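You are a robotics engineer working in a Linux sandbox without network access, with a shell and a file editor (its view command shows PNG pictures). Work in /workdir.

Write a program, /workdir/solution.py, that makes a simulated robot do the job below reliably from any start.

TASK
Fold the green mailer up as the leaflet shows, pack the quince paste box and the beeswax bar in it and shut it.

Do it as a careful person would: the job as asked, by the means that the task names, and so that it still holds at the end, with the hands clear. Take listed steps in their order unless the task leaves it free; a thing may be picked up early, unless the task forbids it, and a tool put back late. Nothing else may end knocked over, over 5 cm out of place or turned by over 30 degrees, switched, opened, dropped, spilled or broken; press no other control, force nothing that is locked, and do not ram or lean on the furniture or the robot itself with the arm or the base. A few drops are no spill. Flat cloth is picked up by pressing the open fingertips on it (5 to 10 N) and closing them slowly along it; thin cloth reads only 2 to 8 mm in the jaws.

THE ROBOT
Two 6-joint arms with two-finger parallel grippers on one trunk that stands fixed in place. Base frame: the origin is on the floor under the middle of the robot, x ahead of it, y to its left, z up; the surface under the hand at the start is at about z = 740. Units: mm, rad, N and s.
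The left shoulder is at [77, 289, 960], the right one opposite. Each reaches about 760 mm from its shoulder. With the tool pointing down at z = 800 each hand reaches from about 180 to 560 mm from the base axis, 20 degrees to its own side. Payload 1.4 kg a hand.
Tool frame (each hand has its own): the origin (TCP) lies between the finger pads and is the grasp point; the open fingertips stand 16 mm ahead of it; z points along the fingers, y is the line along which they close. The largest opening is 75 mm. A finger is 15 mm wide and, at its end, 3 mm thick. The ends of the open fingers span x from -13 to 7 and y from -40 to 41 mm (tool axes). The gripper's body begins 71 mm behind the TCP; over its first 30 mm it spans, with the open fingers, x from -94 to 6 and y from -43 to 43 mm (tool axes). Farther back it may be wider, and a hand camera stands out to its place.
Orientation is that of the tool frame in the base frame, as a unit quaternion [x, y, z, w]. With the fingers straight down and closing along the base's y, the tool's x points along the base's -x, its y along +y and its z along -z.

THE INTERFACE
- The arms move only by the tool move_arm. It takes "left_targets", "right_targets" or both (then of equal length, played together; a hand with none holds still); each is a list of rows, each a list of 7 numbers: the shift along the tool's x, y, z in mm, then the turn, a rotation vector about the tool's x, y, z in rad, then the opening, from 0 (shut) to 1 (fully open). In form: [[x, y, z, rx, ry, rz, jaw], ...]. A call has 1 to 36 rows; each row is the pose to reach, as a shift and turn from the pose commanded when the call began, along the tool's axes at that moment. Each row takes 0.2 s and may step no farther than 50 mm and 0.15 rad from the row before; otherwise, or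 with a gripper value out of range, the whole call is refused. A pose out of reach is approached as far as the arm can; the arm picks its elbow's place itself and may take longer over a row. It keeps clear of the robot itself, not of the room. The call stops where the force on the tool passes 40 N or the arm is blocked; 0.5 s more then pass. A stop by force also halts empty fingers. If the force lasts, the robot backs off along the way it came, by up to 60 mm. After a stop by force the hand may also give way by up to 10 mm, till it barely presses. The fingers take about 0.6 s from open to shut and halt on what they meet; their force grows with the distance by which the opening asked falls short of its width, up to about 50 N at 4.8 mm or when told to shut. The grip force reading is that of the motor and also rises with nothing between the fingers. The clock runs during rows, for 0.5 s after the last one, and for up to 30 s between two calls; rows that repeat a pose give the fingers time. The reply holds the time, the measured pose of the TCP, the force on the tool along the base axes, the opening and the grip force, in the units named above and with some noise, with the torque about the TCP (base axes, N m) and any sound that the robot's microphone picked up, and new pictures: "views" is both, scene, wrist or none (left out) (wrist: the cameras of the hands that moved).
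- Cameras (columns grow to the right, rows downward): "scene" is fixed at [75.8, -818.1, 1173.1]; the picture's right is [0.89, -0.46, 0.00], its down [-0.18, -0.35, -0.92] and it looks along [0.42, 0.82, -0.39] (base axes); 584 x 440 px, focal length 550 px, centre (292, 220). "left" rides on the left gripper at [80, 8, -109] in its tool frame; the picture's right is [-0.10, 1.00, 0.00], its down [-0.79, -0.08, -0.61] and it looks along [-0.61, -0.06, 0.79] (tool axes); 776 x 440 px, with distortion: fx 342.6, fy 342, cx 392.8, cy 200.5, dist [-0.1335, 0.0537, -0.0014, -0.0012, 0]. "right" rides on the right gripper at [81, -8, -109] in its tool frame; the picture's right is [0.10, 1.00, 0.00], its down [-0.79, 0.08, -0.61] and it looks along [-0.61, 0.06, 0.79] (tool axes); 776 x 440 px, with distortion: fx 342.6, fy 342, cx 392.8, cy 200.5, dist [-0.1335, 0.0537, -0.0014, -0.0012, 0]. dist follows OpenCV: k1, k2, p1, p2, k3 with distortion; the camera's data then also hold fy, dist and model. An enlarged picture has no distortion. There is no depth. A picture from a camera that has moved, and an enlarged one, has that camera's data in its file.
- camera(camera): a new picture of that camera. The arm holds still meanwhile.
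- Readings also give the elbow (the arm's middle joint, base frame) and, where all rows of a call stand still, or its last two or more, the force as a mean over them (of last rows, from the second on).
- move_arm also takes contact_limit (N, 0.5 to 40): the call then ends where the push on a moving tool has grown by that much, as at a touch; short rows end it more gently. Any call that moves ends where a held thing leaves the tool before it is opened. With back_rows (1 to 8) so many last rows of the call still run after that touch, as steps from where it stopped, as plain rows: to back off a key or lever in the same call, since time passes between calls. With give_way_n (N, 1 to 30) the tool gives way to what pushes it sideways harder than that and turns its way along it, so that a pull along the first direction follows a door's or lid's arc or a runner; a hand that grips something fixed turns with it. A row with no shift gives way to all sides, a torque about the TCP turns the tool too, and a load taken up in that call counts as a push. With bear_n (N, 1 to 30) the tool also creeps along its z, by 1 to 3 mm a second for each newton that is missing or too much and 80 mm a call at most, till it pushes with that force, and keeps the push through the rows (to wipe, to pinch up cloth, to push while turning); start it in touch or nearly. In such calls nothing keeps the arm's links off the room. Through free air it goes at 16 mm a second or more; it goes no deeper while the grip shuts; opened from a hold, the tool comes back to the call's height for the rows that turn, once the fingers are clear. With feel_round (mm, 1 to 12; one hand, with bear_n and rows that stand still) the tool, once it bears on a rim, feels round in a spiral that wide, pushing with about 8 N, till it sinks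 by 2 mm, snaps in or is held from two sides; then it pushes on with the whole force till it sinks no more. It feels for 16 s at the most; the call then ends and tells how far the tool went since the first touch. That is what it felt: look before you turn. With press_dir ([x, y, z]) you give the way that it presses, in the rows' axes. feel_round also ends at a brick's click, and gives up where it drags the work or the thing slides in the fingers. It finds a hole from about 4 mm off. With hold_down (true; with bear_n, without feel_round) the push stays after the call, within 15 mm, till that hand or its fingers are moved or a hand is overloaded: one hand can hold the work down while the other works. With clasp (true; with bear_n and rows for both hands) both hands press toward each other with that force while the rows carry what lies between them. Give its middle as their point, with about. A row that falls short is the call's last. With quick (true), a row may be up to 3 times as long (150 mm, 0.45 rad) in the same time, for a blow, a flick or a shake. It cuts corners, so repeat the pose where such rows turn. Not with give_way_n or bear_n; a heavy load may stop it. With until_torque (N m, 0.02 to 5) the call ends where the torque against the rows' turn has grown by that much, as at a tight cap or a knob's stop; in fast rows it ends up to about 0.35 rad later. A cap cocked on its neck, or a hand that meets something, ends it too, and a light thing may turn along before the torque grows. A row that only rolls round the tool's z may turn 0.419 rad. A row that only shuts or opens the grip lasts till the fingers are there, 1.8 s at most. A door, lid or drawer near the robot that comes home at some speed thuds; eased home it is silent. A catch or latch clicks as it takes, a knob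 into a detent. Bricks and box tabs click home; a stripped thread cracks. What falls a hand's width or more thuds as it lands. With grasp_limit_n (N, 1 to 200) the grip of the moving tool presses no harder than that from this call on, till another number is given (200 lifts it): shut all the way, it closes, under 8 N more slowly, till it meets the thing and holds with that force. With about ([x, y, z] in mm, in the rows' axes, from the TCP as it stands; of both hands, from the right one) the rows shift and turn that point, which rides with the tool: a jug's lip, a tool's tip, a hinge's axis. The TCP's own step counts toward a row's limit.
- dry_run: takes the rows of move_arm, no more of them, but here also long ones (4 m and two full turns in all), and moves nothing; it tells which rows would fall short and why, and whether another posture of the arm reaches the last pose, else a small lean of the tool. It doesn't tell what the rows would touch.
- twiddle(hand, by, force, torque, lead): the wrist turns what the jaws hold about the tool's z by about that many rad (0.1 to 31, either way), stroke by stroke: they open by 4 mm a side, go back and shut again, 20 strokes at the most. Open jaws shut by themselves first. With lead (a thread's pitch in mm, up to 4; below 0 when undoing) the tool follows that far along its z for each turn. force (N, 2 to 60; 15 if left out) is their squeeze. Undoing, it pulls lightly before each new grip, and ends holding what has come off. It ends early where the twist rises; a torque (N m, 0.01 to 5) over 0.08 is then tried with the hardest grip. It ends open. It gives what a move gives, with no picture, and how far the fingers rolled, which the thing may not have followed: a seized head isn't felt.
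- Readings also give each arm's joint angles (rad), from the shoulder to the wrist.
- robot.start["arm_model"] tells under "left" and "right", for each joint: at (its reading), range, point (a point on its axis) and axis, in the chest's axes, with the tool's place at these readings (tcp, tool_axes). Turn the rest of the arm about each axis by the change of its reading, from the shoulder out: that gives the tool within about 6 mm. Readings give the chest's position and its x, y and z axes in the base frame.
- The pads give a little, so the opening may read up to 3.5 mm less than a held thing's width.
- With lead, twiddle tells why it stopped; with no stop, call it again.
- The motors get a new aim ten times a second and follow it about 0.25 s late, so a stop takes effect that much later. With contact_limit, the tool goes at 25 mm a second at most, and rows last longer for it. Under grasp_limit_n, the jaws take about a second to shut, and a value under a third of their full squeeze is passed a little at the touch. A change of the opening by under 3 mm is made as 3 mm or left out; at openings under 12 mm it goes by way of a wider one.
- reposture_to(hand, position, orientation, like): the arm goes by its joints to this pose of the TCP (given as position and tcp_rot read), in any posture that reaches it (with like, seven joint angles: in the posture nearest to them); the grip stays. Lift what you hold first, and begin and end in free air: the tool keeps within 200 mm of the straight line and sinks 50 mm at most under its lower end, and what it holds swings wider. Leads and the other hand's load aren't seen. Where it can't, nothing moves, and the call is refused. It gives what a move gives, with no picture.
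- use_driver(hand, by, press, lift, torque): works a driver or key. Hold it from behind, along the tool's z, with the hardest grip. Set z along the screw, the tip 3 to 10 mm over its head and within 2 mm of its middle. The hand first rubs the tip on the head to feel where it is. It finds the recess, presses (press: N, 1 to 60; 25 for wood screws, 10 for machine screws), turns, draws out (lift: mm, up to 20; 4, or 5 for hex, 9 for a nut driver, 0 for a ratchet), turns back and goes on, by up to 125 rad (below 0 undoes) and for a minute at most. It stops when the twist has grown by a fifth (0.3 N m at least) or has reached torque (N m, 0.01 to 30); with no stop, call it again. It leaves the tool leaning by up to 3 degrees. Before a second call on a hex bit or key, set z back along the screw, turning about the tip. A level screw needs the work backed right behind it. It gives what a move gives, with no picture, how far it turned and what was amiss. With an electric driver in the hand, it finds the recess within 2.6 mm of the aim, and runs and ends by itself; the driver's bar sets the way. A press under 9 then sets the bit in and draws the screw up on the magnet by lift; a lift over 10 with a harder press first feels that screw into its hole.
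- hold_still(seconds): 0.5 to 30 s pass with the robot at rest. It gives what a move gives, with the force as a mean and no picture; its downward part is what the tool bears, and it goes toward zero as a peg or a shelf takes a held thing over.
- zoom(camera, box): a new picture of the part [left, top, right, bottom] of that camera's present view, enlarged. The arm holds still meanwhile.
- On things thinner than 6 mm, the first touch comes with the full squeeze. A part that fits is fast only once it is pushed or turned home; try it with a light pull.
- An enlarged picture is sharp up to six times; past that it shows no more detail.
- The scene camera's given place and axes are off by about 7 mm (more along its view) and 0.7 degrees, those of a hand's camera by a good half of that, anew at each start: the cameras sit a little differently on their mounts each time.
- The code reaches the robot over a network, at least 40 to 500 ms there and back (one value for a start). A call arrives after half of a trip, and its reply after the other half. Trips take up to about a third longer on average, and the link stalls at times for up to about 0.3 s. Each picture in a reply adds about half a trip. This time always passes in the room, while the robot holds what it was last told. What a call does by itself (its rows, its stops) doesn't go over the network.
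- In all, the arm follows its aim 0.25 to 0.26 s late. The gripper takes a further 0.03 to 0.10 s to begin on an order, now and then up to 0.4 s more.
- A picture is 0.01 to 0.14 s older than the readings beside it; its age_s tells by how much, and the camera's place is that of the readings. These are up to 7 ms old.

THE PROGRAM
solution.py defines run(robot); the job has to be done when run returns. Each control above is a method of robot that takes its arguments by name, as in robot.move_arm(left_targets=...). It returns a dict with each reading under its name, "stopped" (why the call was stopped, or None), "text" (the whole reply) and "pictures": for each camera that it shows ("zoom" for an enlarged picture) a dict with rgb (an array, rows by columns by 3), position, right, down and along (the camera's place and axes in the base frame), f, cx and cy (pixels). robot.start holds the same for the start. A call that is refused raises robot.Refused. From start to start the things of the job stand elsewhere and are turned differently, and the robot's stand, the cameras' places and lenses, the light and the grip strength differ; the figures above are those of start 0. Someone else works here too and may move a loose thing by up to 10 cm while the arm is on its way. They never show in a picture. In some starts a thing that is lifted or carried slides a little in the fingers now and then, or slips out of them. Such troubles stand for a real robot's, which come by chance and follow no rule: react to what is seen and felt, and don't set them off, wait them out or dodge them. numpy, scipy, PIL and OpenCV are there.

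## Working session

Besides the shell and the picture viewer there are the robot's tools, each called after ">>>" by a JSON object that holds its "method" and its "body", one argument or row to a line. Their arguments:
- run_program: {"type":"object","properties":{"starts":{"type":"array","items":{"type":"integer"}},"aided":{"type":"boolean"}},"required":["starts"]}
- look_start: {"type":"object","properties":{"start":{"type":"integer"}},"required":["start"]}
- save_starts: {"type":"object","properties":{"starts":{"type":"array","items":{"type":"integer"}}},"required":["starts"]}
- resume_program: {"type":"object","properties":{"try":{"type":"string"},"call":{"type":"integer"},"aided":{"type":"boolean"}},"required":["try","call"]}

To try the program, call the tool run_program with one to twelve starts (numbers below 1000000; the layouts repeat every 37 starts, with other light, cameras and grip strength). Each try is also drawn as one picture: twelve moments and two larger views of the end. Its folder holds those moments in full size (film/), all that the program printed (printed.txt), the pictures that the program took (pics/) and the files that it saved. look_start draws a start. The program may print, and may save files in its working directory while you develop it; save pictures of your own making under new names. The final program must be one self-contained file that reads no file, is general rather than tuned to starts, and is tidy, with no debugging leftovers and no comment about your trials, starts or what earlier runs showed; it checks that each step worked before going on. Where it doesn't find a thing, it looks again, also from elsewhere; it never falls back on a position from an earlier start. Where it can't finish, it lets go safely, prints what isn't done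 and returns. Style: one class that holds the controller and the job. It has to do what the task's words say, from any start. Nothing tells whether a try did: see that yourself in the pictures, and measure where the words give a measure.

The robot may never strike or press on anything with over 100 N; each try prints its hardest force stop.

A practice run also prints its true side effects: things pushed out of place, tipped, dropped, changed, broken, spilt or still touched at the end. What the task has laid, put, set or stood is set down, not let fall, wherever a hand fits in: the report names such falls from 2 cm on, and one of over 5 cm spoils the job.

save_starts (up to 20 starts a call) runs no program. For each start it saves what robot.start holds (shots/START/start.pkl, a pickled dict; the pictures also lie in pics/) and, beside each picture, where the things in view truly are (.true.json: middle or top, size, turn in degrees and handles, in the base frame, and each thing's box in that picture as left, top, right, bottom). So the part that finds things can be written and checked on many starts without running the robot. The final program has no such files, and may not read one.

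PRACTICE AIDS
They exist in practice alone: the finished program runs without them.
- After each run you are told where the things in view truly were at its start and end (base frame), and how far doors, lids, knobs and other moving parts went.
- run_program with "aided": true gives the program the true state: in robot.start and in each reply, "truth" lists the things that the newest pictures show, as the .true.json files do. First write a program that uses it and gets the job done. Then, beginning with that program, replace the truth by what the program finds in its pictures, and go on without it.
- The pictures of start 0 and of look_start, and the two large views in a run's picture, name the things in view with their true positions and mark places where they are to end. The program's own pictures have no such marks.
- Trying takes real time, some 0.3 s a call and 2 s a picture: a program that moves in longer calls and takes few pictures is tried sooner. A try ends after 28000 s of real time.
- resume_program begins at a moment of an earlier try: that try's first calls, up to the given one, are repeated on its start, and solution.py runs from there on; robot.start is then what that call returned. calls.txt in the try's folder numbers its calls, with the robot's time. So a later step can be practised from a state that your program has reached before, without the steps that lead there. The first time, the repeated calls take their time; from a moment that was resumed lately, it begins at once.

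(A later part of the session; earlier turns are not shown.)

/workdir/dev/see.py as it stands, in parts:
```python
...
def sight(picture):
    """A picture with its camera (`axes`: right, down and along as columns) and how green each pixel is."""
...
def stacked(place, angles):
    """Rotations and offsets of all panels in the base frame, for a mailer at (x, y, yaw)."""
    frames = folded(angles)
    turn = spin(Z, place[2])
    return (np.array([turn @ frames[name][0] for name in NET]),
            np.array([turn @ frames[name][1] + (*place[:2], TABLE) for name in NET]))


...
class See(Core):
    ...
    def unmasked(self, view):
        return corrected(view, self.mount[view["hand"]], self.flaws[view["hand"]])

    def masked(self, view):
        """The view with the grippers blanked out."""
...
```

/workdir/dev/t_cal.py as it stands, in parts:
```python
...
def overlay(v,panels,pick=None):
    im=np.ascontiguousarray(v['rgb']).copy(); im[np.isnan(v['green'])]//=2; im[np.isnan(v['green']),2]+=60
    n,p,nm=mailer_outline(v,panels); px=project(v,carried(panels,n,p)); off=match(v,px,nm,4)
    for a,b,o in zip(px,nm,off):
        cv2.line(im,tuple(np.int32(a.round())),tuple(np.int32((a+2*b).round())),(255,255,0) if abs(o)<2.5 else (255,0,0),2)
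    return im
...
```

```bash
cd /workdir && cat dev/dbg.py dev/log.sh dev/mont.py dev/t_cal.py; ls runs/063_start2 | head -80; wc runs/063_start2/log.txt
```

```text
import sys,os,time,pickle,numpy as np
from core import *
np.set_printoptions(precision=1,suppress=True,linewidth=170)
def variant(): return int(os.getcwd().split('start')[-1])//37
class Dbg:
    truth=None; scene=None
    def __init__(s,robot):
        st=robot.start
        class R:
            def __getattr__(_,k): return getattr(robot,k)
            def camera(_,**k):
                r=robot.camera(**k); s.absorb(r); return r
        r=R()
        if 'left_position' not in st: r.start={**robot.hold_still(seconds=0.5),**st}
        super().__init__(r); s.setup()
    def setup(s):
        sys.stdout=open('log.txt','w',buffering=1)
        s.truth={}; s.absorb(s.robot.start)
    def absorb(s,r):
        for t in r.get('truth',[]) or []: s.truth[t['name'].replace('green mailer ','')]=t
    def note(s):
        ex=[l for l in s.state['text'].split('\n') if l and not l.startswith(('left_','right_','time','chest','left joints allow','right joints allow','stops so far')) and 'changed by as much' not in l]
        if ex: print('  !!',s.state['time'],ex)
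    def true_pose(s):
        s.put(s.mine(s.truth['green mailer']))
    gauge=(0,np.zeros(3)); count=0
    def mine(s,t): return np.r_[(spin(Z,s.gauge[0])@np.array(t['centre'])+s.gauge[1])[:2],t['yaw']+s.gauge[0]]
    def calibrated(s):
        t=s.truth['green mailer']; d=wrap(s.yaw-t['yaw']); s.gauge=(d,s.centre-spin(Z,d)@np.array(t['centre'])); print('gauge',s.gauge,'t',s.state['time'])
        pickle.dump((s.flaws,s.mount,s.gauge),open('calib.pkl','wb'))
    def restore(s,path): s.flaws,s.mount,s.gauge=pickle.load(open(path+'/calib.pkl','rb')); s.sync(*HANDS)
    def pose_truth(s): print('   truth',s.mine(s.truth['green mailer']))
    def good_truth(s,name,local=False):
        if name in s.truth: m=s.mine(s.truth[name]); print('   truth',m,*((s.local(np.r_[m[:2],s.truth[name]['centre'][2]]),s.truth[name]['tilt']) if local else ()))
    def true_angles(s):
        N={'front wall':'front','back wall':'back','lid':'lid','tuck flap':'tuck'}
        for w,sg in (('left',-1),('right',1)):
            for a,b in (('front ear','front ear'),('back ear','back ear'),('lid wing','wing'),('outer wall','outer'),('wall top','rim'),('inner wall','inner')): N[w+' '+a]=(b,sg)
        return {N[k]:t['now'] for k,t in s.truth.items() if k in N}
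    def keep(s,tag,views):
        s.count+=1; slim=lambda v:{k:x for k,x in v.items() if k not in('green','excess','wood')}
        pickle.dump(dict(tag=tag,views=[slim(v) for v in views],flaws=s.flaws,mount=s.mount,before=np.r_[s.centre[:2],s.yaw],truth=s.mine(s.truth['green mailer']),tilt=s.truth['green mailer']['tilt'],angles=s.true_angles(),expected=dict(s.angles),
            force={h:s.state[h+'_contact_force'] for h in HANDS}),open('look%03d.pkl'%s.count,'wb'))
    def ang(s,k): return s.truth[k]['now']
    def look(s,tag='',size=650,P=None,update=False):
        if s.scene is None:
            r=s.robot.start if 'scene' in s.robot.start.get('pictures',{}) else s.robot.camera(camera='scene'); s.absorb(r); s.scene=r['pictures']['scene']
        if s.centre is None: s.true_pose()
        views=[s.snap(h) for h in HANDS] if update and tag!='start' else []
        c=s.scene; P=s.spot(0,30,60) if P is None else P
        d=np.array(P)-c['position']; z=d@c['along']; u=c['cx']+c['f']*(d@c['right'])/z; v=c['cy']+c['f']*(d@c['down'])/z
        w=min(c['f']*size/z/2,291); h=w*440/584
        u=np.clip(u,w,584-w); v=np.clip(v,h,440-h)
        r=s.robot.zoom(camera='scene',box=[int(u-w),int(v-h),int(u+w),int(v+h)]); s.absorb(r)
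        t=s.truth['green mailer']
        print('#',tag,'t',s.state['time'],'box',t['centre'],t['yaw'],t['tilt'],{''.join(w[0] for w in k.split()):round(v['now']) for k,v in s.truth.items() if 'now' in v and abs(v['now'])>0.6})
        if views: s.keep(tag,views)
        if update: s.true_pose()
    def show(s,tag,h,facing=None):
        a=s.local(s.tip(h,facing,True)); m=s.local(s.tip(h,facing))
        print(' ',tag,h,'tip',m,'lag',a-m,'F',np.array(s.state[h+'_contact_force'])@s.axes,'open',s.state[h+'_opening'])
    def close_up(s,h,facing=None,px=130,tag=''):
        sg=SIDE[h]; o=np.array([80,8*sg,-109.]); r=np.array([-.1*sg,1,0]); d=np.array([-.79,-.08*sg,-.61]); a=np.array([-.61,-.06*sg,.79])
        p,R=s.pose(h); q=(s.tip(h,facing)-p)@R+[5,0,0]-o
        u=392.8+342*(q@r)/(q@a); v=200.5+342*(q@d)/(q@a)
        r=s.robot.zoom(camera=h,box=[int(u-px/2),int(v-px*.33),int(u+px/2),int(v+px*.33)]); s.absorb(r)
        t=s.truth['green mailer']
        print('#',tag,'box',t['centre'],t['yaw'],{''.join(w[0] for w in k.split()):v['now'] for k,v in s.truth.items() if 'now' in v and abs(v['now'])>0.6})
    def traced(s,h,want,facing,holder):
        a=s.local(s.tip(h,facing,True)); m=s.local(s.tip(h,facing)); I=lambda x: np.round(x).astype(int).tolist()
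        print('    at',I(m),'err',I(m-s.local(want)),'lag',I(a-m),'F',I(np.array(s.state[h+'_contact_force'])@s.axes),*(('holder',I(s.local(s.tip(holder))),I(np.array(s.state[holder+'_contact_force'])@s.axes)) if holder else ()))
#!/bin/bash
# prints log of the newest run(s) and makes a montage of its zooms
cd /workdir; n=$(ls runs | sort -V | tail -1 | cut -d_ -f1); date +%H:%M
for d in runs/${n}_*; do echo == $d; sed -E "${SED:-}" $d/log.txt | cut -c1-${W:-260}; grep -A8 Traceback $d/printed.txt | tail -8; done
python3 dev/mont.py pics/m.png ${1:-4} ${2:-0.7} $(for d in runs/${n}_*; do ls $d/pics/${3:-*zoom.png} | tail -${4:-12}; done)
import sys,glob
from PIL import Image,ImageDraw
# mont.py out cols scale files...
out,cols,sc=sys.argv[1],int(sys.argv[2]),float(sys.argv[3]); fs=sys.argv[4:]
ims=[Image.open(f).convert('RGB') for f in fs]
w=int(max(i.width for i in ims)*sc);h=int(max(i.height for i in ims)*sc)
W=Image.new('RGB',(w*cols,h*((len(ims)+cols-1)//cols)))
for k,(i,f) in enumerate(zip(ims,fs)):
    i=i.resize((int(i.width*sc),int(i.height*sc)),Image.LANCZOS); ImageDraw.Draw(i).text((3,3),f.split('/')[-1][:-4],fill=(255,255,0))
    W.paste(i,((k%cols)*w,(k//cols)*h))
W.save(out)
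import pickle,time
from see import *
np.set_printoptions(precision=1,suppress=True,linewidth=190)
V,MX,sh,NOM=pickle.load(open('cal6.pkl','rb'))
class R: pass
def overlay(v,panels,pick=None):
    im=np.ascontiguousarray(v['rgb']).copy(); im[np.isnan(v['green'])]//=2; im[np.isnan(v['green']),2]+=60
    n,p,nm=mailer_outline(v,panels); px=project(v,carried(panels,n,p)); off=match(v,px,nm,4)
    for a,b,o in zip(px,nm,off):
        cv2.line(im,tuple(np.int32(a.round())),tuple(np.int32((a+2*b).round())),(255,255,0) if abs(o)<2.5 else (255,0,0),2)
    return im
if __name__=='__main__':
  for k in (0,37,74,111):
    st,out=pickle.load(open(f'/workdir/runs/062_start{k}/cal.pkl','rb')); r=R(); r.start=st; j=See(r); shots=[]
    for i in (1,2,4,7,13,14,16,19):
        h=out[i+1]['hand']; v=sight(out[i+1]['pictures'][h]); Rr=v['axes']@NOM[h][1].T; p=v['position']-Rr@NOM[h][0]
        shots.append(dict(v,hand=h,tool=(p,Rr),grippers=[(h,(p,Rr),75)]))
    t=time.time(); j.fit_arms(shots); print(time.time()-t)
    if k==0:
        T=[cv2.resize(overlay(j.unmasked(j.masked(v)),stacked((*j.centre[:2],j.yaw),{})),None,fx=.82,fy=.82,interpolation=cv2.INTER_AREA) for v in shots]
        cv2.imwrite('/workdir/pics/m.png',np.vstack([np.hstack(T[i:i+3]) for i in (0,3)])[...,::-1])
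  print(MX[:8])
calib.pkl
calls.txt
film
film.png
log.txt
look001.pkl
look002.pkl
look003.pkl
look004.pkl
look005.pkl
look006.pkl
look007.pkl
look008.pkl
look009.pkl
look010.pkl
look011.pkl
look012.pkl
look013.pkl
look014.pkl
look015.pkl
look016.pkl
look017.pkl
look018.pkl
pics
printed.txt
solution.py
  203  4352 20361 runs/063_start2/log.txt
```

```bash
cd /workdir && cut -c1-230 runs/063_start2/log.txt
```

```text
  !! 1.5 ['left hand out of reach, approached as far as the arm can: row 4 (row 4: joint 4 at its end (1 is at the shoulder); short by 8.0 mm and 0.052 rad)', 'right hand out of reach, approached as far as the arm can: row 4 (row 
mount left [-0.9  3.7 -3.2 -0.1 -0.1 -0.2] 0.8225806451612904
mount right [ 1.3 -1.4 -5.1  0.   0.1  0. ] 0.8629032258064516
arms [ 368.1  -20.2 -160. ] [ 362.3  -15.8 -156.1] {'left': array([-0.1,  0.7, -0.4,  2.9, -2.5, -1. , -0.1, -0.7,  1.6,  0. ,  4.5]), 'right': array([ 1.1,  0.7, -0.1,  0.7,  1.5, -0.8,  0.4, -1.3, -1.4, -0.2,  4. ])} 0.889793702
gauge (np.float64(0.8766109005127873), array([-10.9,  -3.5,  -1. ])) t 14.8
take quince paste box left 0.29 [340.8 255.8 740. ] 25.175310134887695 [ 0.2  0.1 -1. ]
  seen (5.079357147216797, array([343.4, 256.7, 740. ]), 24.911046981811523)
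   truth [ 339.2  253.9 -156.1]
    at [-91, -257, 37] err [0, 0, 0] lag [0, 0, 0] F [1, 0, 2]
    at [-92, -257, 5] err [-1, 0, 0] lag [1, 0, 0] F [0, 1, 2]
  grip 47.8 [343.2 256.4 744.9]
  set left tip [-276.1 -399.9    6.8] lag [-0.7  2.1 -0.7] F [-0.1 -0.1  0.5] open 47.8
take beeswax bar right 0.29 [ 334.4 -409.9  740. ] 54.72356414794922 [ 0.1  0.1 -1. ]
  seen (2.192768096923828, array([ 332.4, -412.7,  740. ]), 53.940269470214844)
   truth [ 334.4 -411.3 -125.1]
    at [191, 351, 37] err [1, -1, -1] lag [-1, 1, 1] F [-2, -1, 2]
    at [190, 352, 6] err [0, 0, 1] lag [-1, 1, 0] F [0, -1, 2]
  grip 41.6 [ 331.1 -414.3  745.2]
  set right tip [ 95.8 442.3   6.3] lag [ 0.2  2.5 -0.7] F [0.1 0.1 0.7] open 41.6
  !! 54.8 ['left hand out of reach, approached as far as the arm can: row 11 (row 11: joint 4 at its end (1 is at the shoulder); short by 12.0 mm and 0.017 rad)']
locate [ 361.4  -16.2 -156. ] 0.8407871198568873 559
   truth [ 362.3  -15.8 -156.1]
pick {'left': array([-105., -100.,    3.]), 'right': array([-105.,  185.,    3.])} -26.0 260.4124707185192
  dragged left tip [-188.6  -25.9   10.3] lag [-10.6   7.7  -1.9] F [ 2.6 -2.1 20.2] open 0.0
  dragged right tip [-42.8 206.6   4.5] lag [37.3 -0.7 -2.5] F [-6.3 -0.9  8.8] open 0.0
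  !! 67.8 ['left hand out of reach, approached as far as the arm can: row 7 (row 7: joint 4 at its end (1 is at the shoulder); short by 30.0 mm and 0.07 rad)']
locate [ 376.8   -4.3 -175.6] 0.933572710951526 557
   truth [ 377.1   -4.6 -176.1]
  hold right tip [30.6 26.7  5.2] lag [-3.5 -1.2 -7. ] F [ 4.2 12.5 29.2] open 0.0
  nipped left tip [  29.7 -116.3    2.3] lag [-1.7 58.3 -5.9] F [ -3.2 -18.2   7.1] open 61.4
  up left tip [  29.8 -109.1   33.2] lag [-1.8 54.1 -1.7] F [ 1.2 -9.8 -3. ] open 60.5
# pried t 90.0 box [389.0, -6.0, 741.0] -177.0 0 {'fw': 6}
# front rest t 91.9 box [389.0, -6.0, 741.0] -177.0 0 {'fw': 6}
  under left tip [  28.8 -115.2    3.6] lag [-0.8 20.2 -1.3] F [ -2.  -13.7   9.6] open 38.6
    at [28, -110, 20] err [0, 8, 2] lag [-1, 12, -1] F [-3, -3, -3] holder [31, 27, 5] [2, 11, 27]
    at [28, -106, 31] err [0, 5, -1] lag [-2, 9, 0] F [1, -3, -4] holder [31, 26, 5] [1, 10, 27]
    at [28, -97, 43] err [0, 0, -1] lag [-2, 10, 1] F [-5, -1, -7] holder [31, 26, 5] [2, 11, 26]
    at [28, -79, 51] err [1, 0, 2] lag [-3, 11, -1] F [-1, -5, -2] holder [31, 26, 5] [4, 11, 28]
    at [29, -62, 54] err [1, 0, 2] lag [-4, 12, -4] F [4, -6, 0] holder [31, 26, 5] [3, 9, 26]
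    at [29, -42, 51] err [1, 3, 1] lag [-6, 10, -5] F [2, -5, 2] holder [31, 26, 5] [3, 11, 28]
    at [29, -29, 44] err [1, 4, 0] lag [-7, 8, -5] F [-3, -2, 0] holder [31, 26, 5] [3, 10, 27]
    at [29, -24, 40] err [1, 1, 1] lag [-9, 7, -6] F [0, -3, 4] holder [31, 26, 5] [2, 11, 27]
    at [29, -21, 35] err [2, 0, 2] lag [-11, 8, -9] F [2, -8, 11] holder [31, 26, 5] [3, 11, 28]
    at [29, -18, 32] err [2, 3, -2] lag [-14, 6, -8] F [1, -10, 10] holder [31, 26, 5] [3, 10, 28]
# front t 112.5 box [389.0, -5.0, 741.0] -177.0 0 {'fw': 146, 'lfe': -26, 'rfe': -26}
  creased left tip [ 28.8 -12.8  22.1] lag [-13.6   3.8  -4.3] F [ -0.4 -10.7  10.5] open 0.0
# front creased t 115.5 box [389.0, -5.0, 741.0] -177.0 0 {'fw': 159, 'lfe': -71, 'rfe': -71}
# front held t 117.3 box [396.0, -17.0, 741.0] -179.0 0 {'fw': 155, 'lfe': -56, 'rfe': -56}
  nipped right tip [ 29.2 290.3   2.6] lag [ -0.1 -35.3  -4.6] F [ 2.1 10.2  6.7] open 60.7
  up right tip [ 26.6 229.1 139.5] lag [  2.5 -16.1  -3.6] F [-1.2  4.7 -0.2] open 60.0
# pried t 133.3 box [399.0, -9.0, 741.0] -179.0 0 {'fw': 158, 'lfe': -65, 'rfe': -65, 'row': 1, 'bw': 5, 'l': 41, 'tf': 7}
# back rest t 135.3 box [399.0, -11.0, 741.0] -179.0 0 {'fw': 158, 'lfe': -64, 'rfe': -64, 'row': 1, 'l': 11}
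    at [29, 317, 7] err [0, -2, -2] lag [0, 2, 2] F [3, -3, 2] holder [28, -8, 27] [1, -3, 5]
    at [29, 277, 8] err [0, 1, -1] lag [-1, 1, 3] F [-1, 2, -3] holder [28, -8, 27] [1, -2, 5]
    at [27, 265, 59] err [-2, 2, -1] lag [1, -1, 4] F [-3, 2, -3] holder [28, -8, 27] [1, -2, 5]
    at [28, 216, 119] err [-1, 0, 1] lag [3, -1, 4] F [-3, 4, -1] holder [28, -8, 27] [2, -2, 6]
    at [29, 175, 130] err [0, 2, 2] lag [3, -4, 2] F [-3, 2, 0] holder [28, -8, 27] [0, -2, 5]
    at [29, 151, 73] err [1, -2, 3] lag [3, -2, -1] F [1, 4, 3] holder [28, -7, 27] [1, -4, 5]
    at [30, 139, 27] err [1, -2, 2] lag [2, 0, -3] F [3, 4, 6] holder [28, -7, 27] [1, -3, 6]
    at [30, 134, 5] err [1, -1, -1] lag [1, 1, -2] F [3, 1, 2] holder [27, -9, 26] [0, -3, 6]
  !! 149.7 ['stopped in row 2 (right hand): the force on the tool passed its limit at 40 N (the readings are from after the stop); the commanded pose is now the measured one']
    at [28, 127, 5] err [1, 13, 0] lag [0, 0, 0] F [-2, 2, 1] holder [27, -8, 28] [0, -3, 3]
    at [29, 117, 10] err [1, 7, -7] lag [-1, -7, 7] F [-1, 7, -2] holder [26, -9, 27] [0, -6, 5]
    at [25, 107, 27] err [-2, 6, -6] lag [0, -14, 14] F [0, 10, -3] holder [26, -11, 27] [0, -6, 4]
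    at [25, 80, 50] err [-2, -5, 4] lag [2, -10, 11] F [-3, 5, -1] holder [26, -11, 27] [-2, -6, 5]
    at [28, 61, 57] err [1, -5, 4] lag [1, -7, 8] F [-2, 3, -4] holder [27, -11, 27] [-1, -5, 5]
    at [29, 46, 56] err [2, -2, 4] lag [0, -6, 5] F [3, 5, 1] holder [27, -11, 27] [-1, -6, 4]
    at [29, 34, 47] err [1, 1, 0] lag [-1, -8, 6] F [4, 7, 4] holder [27, -11, 27] [-1, -6, 4]
    at [29, 25, 42] err [1, 1, 1] lag [-3, -10, 5] F [3, 8, 4] holder [27, -11, 27] [0, -5, 6]
    at [30, 17, 35] err [2, 0, 2] lag [-5, -11, 3] F [4, 10, 8] holder [27, -11, 27] [-1, -5, 5]
    at [30, 16, 34] err [2, -1, 1] lag [-7, -12, 3] F [5, 12, 10] holder [27, -11, 27] [-1, -5, 4]
# back t 158.6 box [401.0, 0.0, 741.0] -177.0 0 {'fw': 160, 'lfe': -71, 'rfe': -71, 'rbe': -5, 'bw': 139, 'l': -25, 'tf': -2, 'lbe': -5}
  creased right tip [30.7  9.9 26.7] lag [ -8.4 -13.6  -5.2] F [ 2.5 17.9 18.2] open 0.0
# back rest t 179.6 box [402.0, -4.0, 741.0] -178.0 0 {'fw': 158, 'lfe': -67, 'rfe': -67, 'rbe': -17, 'bw': 88, 'l': -5, 'tf': -1, 'lbe': -17}
# both t 181.8 box [400.0, -6.0, 741.0] -178.0 0 {'fw': 96, 'lfe': -40, 'rfe': -40, 'rbe': -17, 'bw': 87, 'l': -5, 'tf': -1, 'lbe': -17}
    at [28, -62, 71] err [-2, -1, 1] lag [2, 1, -1] F [5, 5, 0]
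    at [31, -60, 36] err [1, 1, 0] lag [2, -1, -1] F [-1, -1, 2]
  pinch 2.1
# pinched t 195.3 box [400.0, -6.0, 742.0] -178.0 0 {'fw': 90, 'lfe': -40, 'rfe': -40, 'rbe': -17, 'bw': 86, 'l': -5, 'tf': -1, 'lbe': -17}
    at [38, -58, 37] err [1, -1, -2] lag [1, 0, 2] F [-5, -4, 0]
    at [64, -40, 38] err [-1, 1, -1] lag [2, -1, 3] F [-4, -4, -3]
    at [77, -19, 40] err [1, 0, 2] lag [2, -1, 1] F [-3, -3, -2]
    at [69, 5, 40] err [0, -1, 1] lag [2, 0, 0] F [-3, -3, -3]
    at [52, 22, 40] err [0, -1, 1] lag [2, 1, -1] F [3, 2, 0]
    at [50, 25, 36] err [0, 0, 1] lag [2, 1, -1] F [0, -1, 2]
# turned t 206.0 box [410.0, -4.0, 741.0] -91.0 0 {'fw': 90, 'lfe': -40, 'rfe': -40, 'rbe': -17, 'bw': 84, 'l': -5, 'tf': -1, 'lbe': -17}
  hold left tip [-52.9 -16.    3.2] lag [ 1.4  3.3 -6. ] F [-5.4 -7.2 24.9] open 0.0
    at [132, 76, 22] err [-1, 1, 0] lag [1, 2, 1] F [0, 6, -2] holder [-53, -16, 3] [-5, -5, 24]
    at [129, 53, 24] err [0, 4, 2] lag [1, -2, 0] F [1, 5, -3] holder [-52, -16, 3] [-5, -5, 24]
    at [116, 28, 22] err [3, -1, 0] lag [-1, -1, 0] F [1, 2, -2] holder [-52, -16, 3] [-4, -6, 24]
    at [92, 22, 21] err [0, -2, -1] lag [-2, 1, 1] F [1, 1, -2] holder [-52, -16, 3] [-5, -6, 25]
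    at [75, 28, 21] err [0, -3, -1] lag [-2, 4, 3] F [0, 0, -2] holder [-52, -16, 3] [-4, -5, 25]
    at [62, 43, 25] err [-4, 3, 3] lag [2, 2, 0] F [2, -3, 2] holder [-52, -16, 3] [-4, -5, 25]
    at [63, 46, 22] err [0, 0, 0] lag [2, 2, 0] F [1, -3, 3] holder [-52, -16, 3] [-5, -5, 23]
# ear rest t 234.4 box [411.0, -4.0, 741.0] -91.0 0 {'fw': 90, 'lfe': -40, 'rfe': -40, 'rbe': 90, 'bw': 77, 'l': -5, 'tf': -1, 'lbe': -17}
    at [134, -74, 20] err [1, 0, -2] lag [3, 2, -1] F [0, -3, 2] holder [-52, -17, 3] [-4, -5, 24]
    at [133, -48, 21] err [3, 0, -1] lag [0, 1, 0] F [0, -3, -1] holder [-52, -17, 3] [-4, -5, 24]
    at [115, -31, 21] err [2, -1, -1] lag [-2, 3, 0] F [1, -4, 2] holder [-52, -17, 3] [-4, -4, 23]
    at [93, -25, 21] err [1, 0, -1] lag [-3, 3, 2] F [2, -2, 0] holder [-52, -17, 3] [-4, -5, 23]
    at [73, -26, 23] err [-2, 5, 1] lag [-2, -2, 1] F [2, -3, 2] holder [-52, -17, 3] [-4, -3, 24]
    at [64, -37, 24] err [-2, 3, 2] lag [1, -5, -2] F [1, 2, 1] holder [-51, -17, 3] [-4, -5, 24]
    at [64, -42, 23] err [-1, -1, 1] lag [2, -5, -2] F [-1, 1, 2] holder [-51, -17, 3] [-4, -4, 24]
# ear rest t 251.0 box [411.0, -5.0, 741.0] -91.0 0 {'fw': 82, 'lfe': -40, 'rfe': 90, 'rbe': 90, 'bw': 77, 'l': -5, 'tf': -1, 'lbe': -17}
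  hold right tip [ 53.4 -14.5   5.9] lag [-1.9  1.7 -5.9] F [ 4.3 -5.1 24.6] open 0.0
    at [-131, 74, 22] err [2, 0, 0] lag [-2, 3, 1] F [-1, 5, -2] holder [53, -15, 6] [4, -5, 24]
    at [-131, 53, 24] err [-2, 4, 2] lag [-1, -1, -1] F [0, 4, -1] holder [53, -15, 6] [4, -6, 25]
    at [-116, 27, 21] err [-2, -3, -1] lag [2, 1, 0] F [-1, 1, -1] holder [53, -15, 6] [3, -4, 24]
    at [-92, 23, 21] err [0, -2, -1] lag [2, 4, 2] F [-1, 1, 0] holder [53, -15, 6] [4, -4, 23]
    at [-74, 30, 21] err [0, -1, -1] lag [2, 5, 3] F [-1, 1, 1] holder [53, -15, 6] [3, -5, 24]
    at [-64, 42, 27] err [2, 1, 5] lag [0, 4, -2] F [-1, -2, 2] holder [53, -15, 6] [4, -5, 24]
    at [-63, 46, 20] err [0, -1, -2] lag [0, 5, 1] F [-1, -1, 3] holder [53, -14, 6] [3, -4, 24]
# ear rest t 279.9 box [411.0, -4.0, 741.0] -91.0 0 {'fw': 82, 'lfe': -40, 'rfe': 90, 'rbe': 90, 'bw': 77, 'l': -5, 'tf': -1, 'lbe': 89}
  !! 284.3 ['stopped in row 13 (left hand): the force on the tool passed its limit at 40 N (the readings are from after the stop); the commanded pose is now the measured one']
  !! 285.6 ['stopped in row 2 (left hand): the force on the tool passed its limit at 40 N (the readings are from after the stop); the commanded pose is now the measured one']
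    at [-119, -100, 33] err [14, -26, 11] lag [0, 0, 0] F [0, 1, 0] holder [55, -12, 9] [0, 0, 2]
    at [-136, -44, 20] err [-8, 2, -2] lag [8, -2, 2] F [-3, -3, 3] holder [57, -10, 9] [1, 1, 2]
    at [-106, -23, 24] err [3, 2, 2] lag [6, -5, 0] F [-2, -3, 1] holder [58, -11, 9] [0, 1, 3]
    at [-91, -21, 22] err [-3, 0, 0] lag [10, -5, 1] F [-4, 1, 2] holder [58, -11, 9] [2, 0, 3]
    at [-69, -24, 20] err [2, 3, -2] lag [9, -9, 3] F [-3, -2, 1] holder [59, -11, 9] [1, -1, 6]
    at [-55, -37, 24] err [5, 0, 2] lag [6, -10, 1] F [-2, 2, -1] holder [58, -12, 9] [1, -1, 3]
    at [-56, -43, 23] err [4, -3, 1] lag [2, -8, 1] F [-1, -4, 2] holder [57, -13, 9] [1, 0, 3]
# ear rest t 297.0 box [412.0, -17.0, 741.0] -89.0 0 {'fw': 84, 'lfe': 90, 'rfe': 89, 'rbe': 90, 'bw': 76, 'l': -5, 'tf': -1, 'lbe': 89}
    at [-99, -39, 76] err [-3, -1, -1] lag [3, 1, 1] F [-3, -3, 0] holder [43, -16, 9] [0, -1, 3]
    at [-96, -35, 43] err [0, 3, 1] lag [3, -2, 0] F [0, 0, 0] holder [44, -16, 9] [1, 0, 2]
  ear pinched left tip [-96.5 -34.3  43. ] lag [ 3.3 -2.4 -0.1] F [2.8 1.1 3.8] open 3.2
  swung left tip [-99.  -26.5  36. ] lag [ 5.7  9.8 -1.7] F [-0.6 -5.8 10.8] open 3.2
# square rest t 310.9 box [414.0, -15.0, 741.0] -90.0 0 {'fw': 92, 'lfe': 88, 'rfe': 89, 'rbe': 90, 'bw': 77, 'l': -5, 'tf': -1, 'lbe': 89}
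    at [-97, 39, 79] err [-1, 1, 2] lag [1, -1, -2] F [0, 0, 1] holder [44, -16, 9] [1, 0, 1]
    at [-97, 39, 41] err [-1, 1, -1] lag [2, -2, -1] F [0, 0, 2] holder [44, -16, 9] [1, 0, 2]
  ear pinched left tip [-100.    37.9   40.7] lag [ 4.5 -1.3 -0.4] F [-0.6 -3.   0.5] open 2.8
  swung left tip [-98.9  26.   32.9] lag [ 3.4 -9.4 -2.1] F [-3.6 -5.7 10.6] open 3.0
# square rest t 324.2 box [416.0, -13.0, 741.0] -89.0 0 {'fw': 92, 'lfe': 88, 'rfe': 89, 'rbe': 90, 'bw': 89, 'l': -5, 'tf': -1, 'llw': -2, 'lbe': 87}
  nipped left tip [-217.8  -16.4    1.2] lag [23.8  2.4 -3.1] F [-8.  -0.7  7.7] open 60.5
  up left tip [-170.9  -15.1   78.8] lag [ 2.9  1.1 -0.7] F [-1.1 -0.2 -1.5] open 60.0
# pried t 337.5 box [417.0, -34.0, 741.0] -88.0 0 {'fw': 92, 'lfe': 88, 'rfe': 89, 'rbe': 90, 'bw': 86, 'l': -5, 'tf': -1, 'llw': -2, 'lbe': 87}
# side rest t 339.0 box [417.0, -34.0, 741.0] -88.0 0 {'fw': 92, 'lfe': 88, 'rfe': 89, 'rbe': 90, 'bw': 86, 'l': -5, 'tf': -1, 'llw': -2, 'lbe': 87}
  under left tip [-222.4  -14.1    2.3] lag [12.4 -0.5  0.1] F [-13.3   1.9   7.6] open 0.0
    at [-194, -15, 31] err [3, -1, 2] lag [0, 1, -6] F [-1, 3, -2] holder [28, -19, 9] [1, 0, 2]
    at [-181, -14, 61] err [1, 1, 0] lag [-1, 0, -6] F [-1, 2, -2] holder [26, -20, 9] [1, 0, 1]
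    at [-159, -19, 86] err [-1, -2, -1] lag [0, 2, -6] F [0, 3, -2] holder [26, -20, 9] [1, -1, 1]
    at [-127, -17, 103] err [-1, -1, 0] lag [1, 3, -7] F [0, 4, -1] holder [26, -20, 9] [0, 0, 1]
    at [-102, -10, 99] err [0, 4, -1] lag [1, 0, -7] F [-1, 0, 3] holder [26, -20, 9] [0, -1, 2]
    at [-89, -14, 93] err [1, 0, 0] lag [0, 0, -7] F [-1, -1, 2] holder [26, -20, 9] [2, -2, 3]
    at [-85, -13, 83] err [0, 1, -1] lag [0, -2, -7] F [0, 0, 2] holder [25, -20, 9] [1, 0, 1]
    at [-86, -15, 75] err [-1, -1, -1] lag [0, -1, -7] F [-1, -1, 3] holder [25, -20, 9] [1, 0, 2]
  iron left tip [-84.5 -12.9  60.9] lag [-1.5 -3.1 -2.9] F [-0.7 -0.5  6. ] open 0.0
  iron left tip [-81.5  -4.5  50.6] lag [ -4.5 -11.5  -6.9] F [-0.7  2.7 14.2] open 0.0
# iron t 360.4 box [418.0, -46.0, 741.0] -88.0 0 {'fw': 92, 'lfe': 89, 'rfe': 89, 'rbe': 90, 'bw': 80, 'l': -5, 'tf': -1, 'llw': -1, 'lbe': 87}
    at [-44, -6, 80] err [0, 0, 0] lag [1, 1, -2] F [0, -2, 2] holder [-93, -3, 47] [-5, 2, 20]
    at [-45, -5, 54] err [1, 0, -1] lag [0, 0, -1] F [0, -1, 2] holder [-93, -3, 47] [-4, 3, 20]
    at [-53, -7, 39] err [0, -1, 0] lag [0, 1, -1] F [2, -2, 2] holder [-93, -3, 47] [-5, 2, 19]
    at [-62, -5, 31] err [0, 0, 0] lag [0, 1, -1] F [3, -3, 2] holder [-93, -3, 47] [-5, 3, 20]
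# swing t 368.7 box [417.0, -46.0, 741.0] -88.0 0 {'fw': 92, 'lfe': 89, 'rfe': 89, 'rbe': 90, 'bw': 80, 'l': -5, 'tf': -1, 'llw': -1, 'lbe': 87}
  hold right tip [ 53.5 -13.6   6.5] lag [ 0.2  0.5 -4.5] F [ 4.  -5.3 19.4] open 0.0
# sprung t 384.9 box [417.0, -47.0, 741.0] -87.0 0 {'fw': 92, 'lfe': 85, 'rfe': 89, 'rbe': 89, 'bw': 80, 'l': -5, 'tf': -1, 'llw': -1, 'lbe': 84}
    at [-135, -11, 76] err [-2, -1, -2] lag [1, 0, -2] F [0, -1, 2] holder [52, -14, 7] [3, -4, 19]
    at [-106, -11, 82] err [-1, -1, -3] lag [2, 1, 0] F [-1, 0, -1] holder [52, -14, 7] [4, -3, 20]
    at [-75, -10, 84] err [1, 0, 1] lag [2, 1, -1] F [-2, -2, 0] holder [52, -14, 7] [2, -5, 18]
    at [-59, -9, 77] err [0, 1, 1] lag [2, 1, -2] F [-1, -2, 2] holder [52, -14, 7] [3, -4, 18]
    at [-53, -9, 66] err [1, 0, 0] lag [2, 0, -2] F [-2, -1, 2] holder [52, -14, 7] [3, -4, 19]
    at [-57, -9, 46] err [1, 1, -1] lag [1, -1, -1] F [0, 0, -2] holder [52, -13, 7] [3, -4, 19]
    at [-67, -8, 31] err [0, 1, 1] lag [1, -3, -2] F [-2, -2, 1] holder [52, -13, 7] [3, -4, 18]
    at [-76, -11, 22] err [0, -1, 0] lag [1, -2, -2] F [-3, -2, 2] holder [52, -13, 7] [3, -4, 19]
# roll t 396.4 box [418.0, -46.0, 741.0] -87.0 0 {'fw': 91, 'lfe': 90, 'rfe': 89, 'rbe': 89, 'bw': 80, 'l': -5, 'tf': -1, 'llw': -1, 'lbe': 84}
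  pinched left tip [-93.4  -8.4  23.3] lag [-3.6 -1.6 -1.3] F [-3.2  2.5  3.4] open 3.5
# pinched t 398.8 box [418.0, -46.0, 743.0] -87.0 1 {'fw': 92, 'lfe': 90, 'rfe': 89, 'rbe': 89, 'row': 1, 'bw': 80, 'l': -5, 'tf': -1, 'llw': -1, 'lbe': 84}
# free t 403.8 box [418.0, -46.0, 741.0] -88.0 0 {'fw': 91, 'lfe': 90, 'rfe': 89, 'rbe': 89, 'row': 1, 'bw': 80, 'l': -5, 'tf': -1, 'llw': -1, 'lbe': 84}
  iron left tip [-86.2 -11.6  63.1] lag [ 1.2  1.6 -1.1] F [-0.9 -1.8  3.2] open 0.0
  iron left tip [-82.1  -8.1  57.8] lag [-2.9 -1.9 -3.7] F [-4.4 -1.2  9.4] open 0.0
  iron left tip [-77.2  -7.7  56. ] lag [-7.8 -2.3 -6.7] F [-3.5 -0.3 15.6] open 0.0
# side done t 416.3 box [418.0, -46.0, 741.0] -88.0 0 {'fw': 92, 'lfe': 90, 'rfe': 89, 'rbe': 89, 'row': 1, 'bw': 80, 'l': -5, 'tf': -1, 'llw': -1, 'lbe': 84}
    at [-132, -12, 77] err [1, -2, -1] lag [1, -1, -1] F [0, -2, 2] holder [53, -13, 7] [2, -3, 19]
    at [-105, -10, 84] err [0, 0, -1] lag [1, -1, 0] F [-1, -1, 0] holder [53, -13, 7] [2, -2, 19]
    at [-78, -10, 82] err [-2, 0, -1] lag [3, -1, 0] F [-2, -2, 1] holder [53, -13, 7] [2, -2, 19]
    at [-57, -9, 76] err [2, 1, 0] lag [1, -2, 0] F [-1, -2, 2] holder [53, -13, 7] [2, -3, 20]
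    at [-53, -9, 67] err [0, 1, 1] lag [1, -3, -1] F [-1, 0, 2] holder [53, -13, 7] [2, -3, 20]
    at [-58, -11, 45] err [0, -2, -2] lag [1, -2, 1] F [-1, 0, -2] holder [52, -13, 7] [3, -1, 19]
    at [-67, -8, 32] err [1, 2, 2] lag [0, -4, -1] F [-3, -3, 2] holder [52, -13, 7] [3, -1, 19]
    at [-76, -11, 22] err [0, -1, 0] lag [0, -3, -1] F [-3, -3, 0] holder [52, -13, 7] [3, -2, 18]
# roll t 427.3 box [418.0, -46.0, 741.0] -87.0 0 {'fw': 92, 'lfe': 90, 'rfe': 89, 'rbe': 89, 'row': 1, 'bw': 80, 'l': -5, 'tf': -1, 'llw': -1, 'lbe': 84}
  pinched left tip [-93.3  -7.4  22.7] lag [-3.7 -2.6 -0.7] F [-4.3 -1.5  3. ] open 3.9
# pinched t 429.7 box [419.0, -46.0, 742.0] -88.0 1 {'fw': 92, 'lfe': 91, 'rfe': 89, 'rbe': 89, 'row': 1, 'bw': 80, 'l': -5, 'tf': -1, 'llw': -1, 'lbe': 90}
# free t 434.8 box [420.0, -46.0, 741.0] -88.0 0 {'fw': 92, 'lfe': 90, 'rfe': 89, 'rbe': 89, 'row': 1, 'bw': 80, 'l': -5, 'tf': -1, 'llw': -1, 'lbe': 89}
  iron left tip [-84.5 -11.3  64. ] lag [-0.5  1.3 -1.3] F [-1.  -1.5  2.5] open 0.0
  iron left tip [-80.7  -8.2  57.3] lag [-4.3 -1.8 -3.8] F [-2.4 -1.4  9.6] open 0.0
  iron left tip [-76.3  -8.4  56. ] lag [-8.7 -1.6 -6.7] F [-5.3 -0.9 18.2] open 0.0
# side done t 447.4 box [420.0, -46.0, 741.0] -88.0 0 {'fw': 92, 'lfe': 90, 'rfe': 89, 'rbe': 89, 'row': 1, 'bw': 80, 'l': -5, 'tf': -1, 'llw': -1, 'lbe': 89}
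    at [-133, -11, 77] err [0, -1, -1] lag [1, 0, -2] F [-1, 0, 1] holder [52, -14, 7] [3, -3, 20]
    at [-105, -10, 82] err [0, 0, -3] lag [1, 0, 0] F [-1, -2, 1] holder [52, -14, 7] [4, -3, 20]
    at [-77, -11, 83] err [-1, -1, 0] lag [2, 1, 0] F [-1, -3, 2] holder [52, -14, 7] [2, -1, 19]
    at [-58, -10, 77] err [1, 0, 1] lag [1, 1, -1] F [-1, -2, 1] holder [52, -14, 6] [2, -2, 19]
    at [-53, -10, 66] err [0, 0, 0] lag [1, 1, -1] F [-2, -1, 2] holder [52, -14, 6] [3, -3, 20]
    at [-56, -9, 45] err [2, 1, -2] lag [0, 0, 1] F [1, 2, -3] holder [52, -14, 6] [2, -3, 20]
    at [-67, -8, 33] err [0, 2, 3] lag [0, -2, -1] F [-3, -3, 1] holder [52, -14, 6] [3, -3, 20]
    at [-76, -11, 21] err [0, -1, -1] lag [-1, -1, -1] F [-2, -3, 1] holder [52, -14, 6] [3, -3, 19]
# roll t 459.0 box [420.0, -45.0, 741.0] -88.0 0 {'fw': 92, 'lfe': 90, 'rfe': 89, 'rbe': 89, 'row': 1, 'bw': 80, 'l': -5, 'tf': -1, 'llw': -1, 'lbe': 89}
  pinched left tip [-94.3  -7.2  23.1] lag [-2.7 -2.8 -1.1] F [-6.  -2.7  3.9] open 3.9
# pinched t 461.4 box [421.0, -45.0, 743.0] -88.0 1 {'fw': 92, 'lfe': 90, 'rfe': 89, 'rbe': 89, 'row': 1, 'bw': 80, 'l': -5, 'tf': -1, 'llw': -1, 'lbe': 88}
# free t 466.3 box [421.0, -45.0, 741.0] -88.0 0 {'fw': 91, 'lfe': 89, 'rfe': 89, 'rbe': 89, 'row': 1, 'bw': 80, 'l': -5, 'tf': -1, 'llw': -1, 'lbe': 88}
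  iron left tip [-84.1 -10.5  63.1] lag [-0.9  0.5 -1.2] F [-1.4 -1.1  2.2] open 0.0
  iron left tip [-80.6  -8.1  57. ] lag [-4.4 -1.9 -3.7] F [-4.4 -0.7 10.8] open 0.0
  iron left tip [-76.4  -8.3  55.9] lag [-8.6 -1.7 -6.7] F [-4.1 -1.9 17.9] open 0.0
# side done t 478.9 box [421.0, -45.0, 741.0] -88.0 0 {'fw': 92, 'lfe': 90, 'rfe': 89, 'rbe': 89, 'row': 1, 'bw': 80, 'l': -5, 'tf': -1, 'llw': -1, 'lbe': 88}
```

```bash
cd /workdir && cat > dev/t_look.py <<'EOF'
import pickle,sys,time,glob
from see import *
from t_cal import overlay
np.set_printoptions(precision=1,suppress=True,linewidth=190)
def load(f):
    d=pickle.load(open(f,'rb')); j=See.__new__(See); j.flaws,j.mount=d['flaws'],d['mount']
    views=[]
    for v in d['views']:
        w=sight(dict(v,right=v['axes'][:,0],down=v['axes'][:,1],along=v['axes'][:,2]))
        views.append(j.unmasked(j.masked(w)))
    return d,j,views
if __name__=='__main__':
    T=[]
    for f in sys.argv[1:]:
        d,j,views=load(f)
        for v in views:
            im=overlay(v,stacked(d['truth'],d['angles']))
            cv2.putText(im,f[-7:-4]+' '+d['tag']+' '+v['hand'],(5,20),0,0.7,(255,255,255),2)
            T.append(cv2.resize(im,None,fx=.62,fy=.62,interpolation=cv2.INTER_AREA))
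    while len(T)%4: T.append(T[0]*0)
    cv2.imwrite('/workdir/pics/m.png',np.vstack([np.hstack(T[i:i+4]) for i in range(0,len(T),4)])[...,::-1])
EOF
cd dev && python3 t_look.py ../runs/063_start2/look00[1-8].pkl
```

```text
(no output)
```

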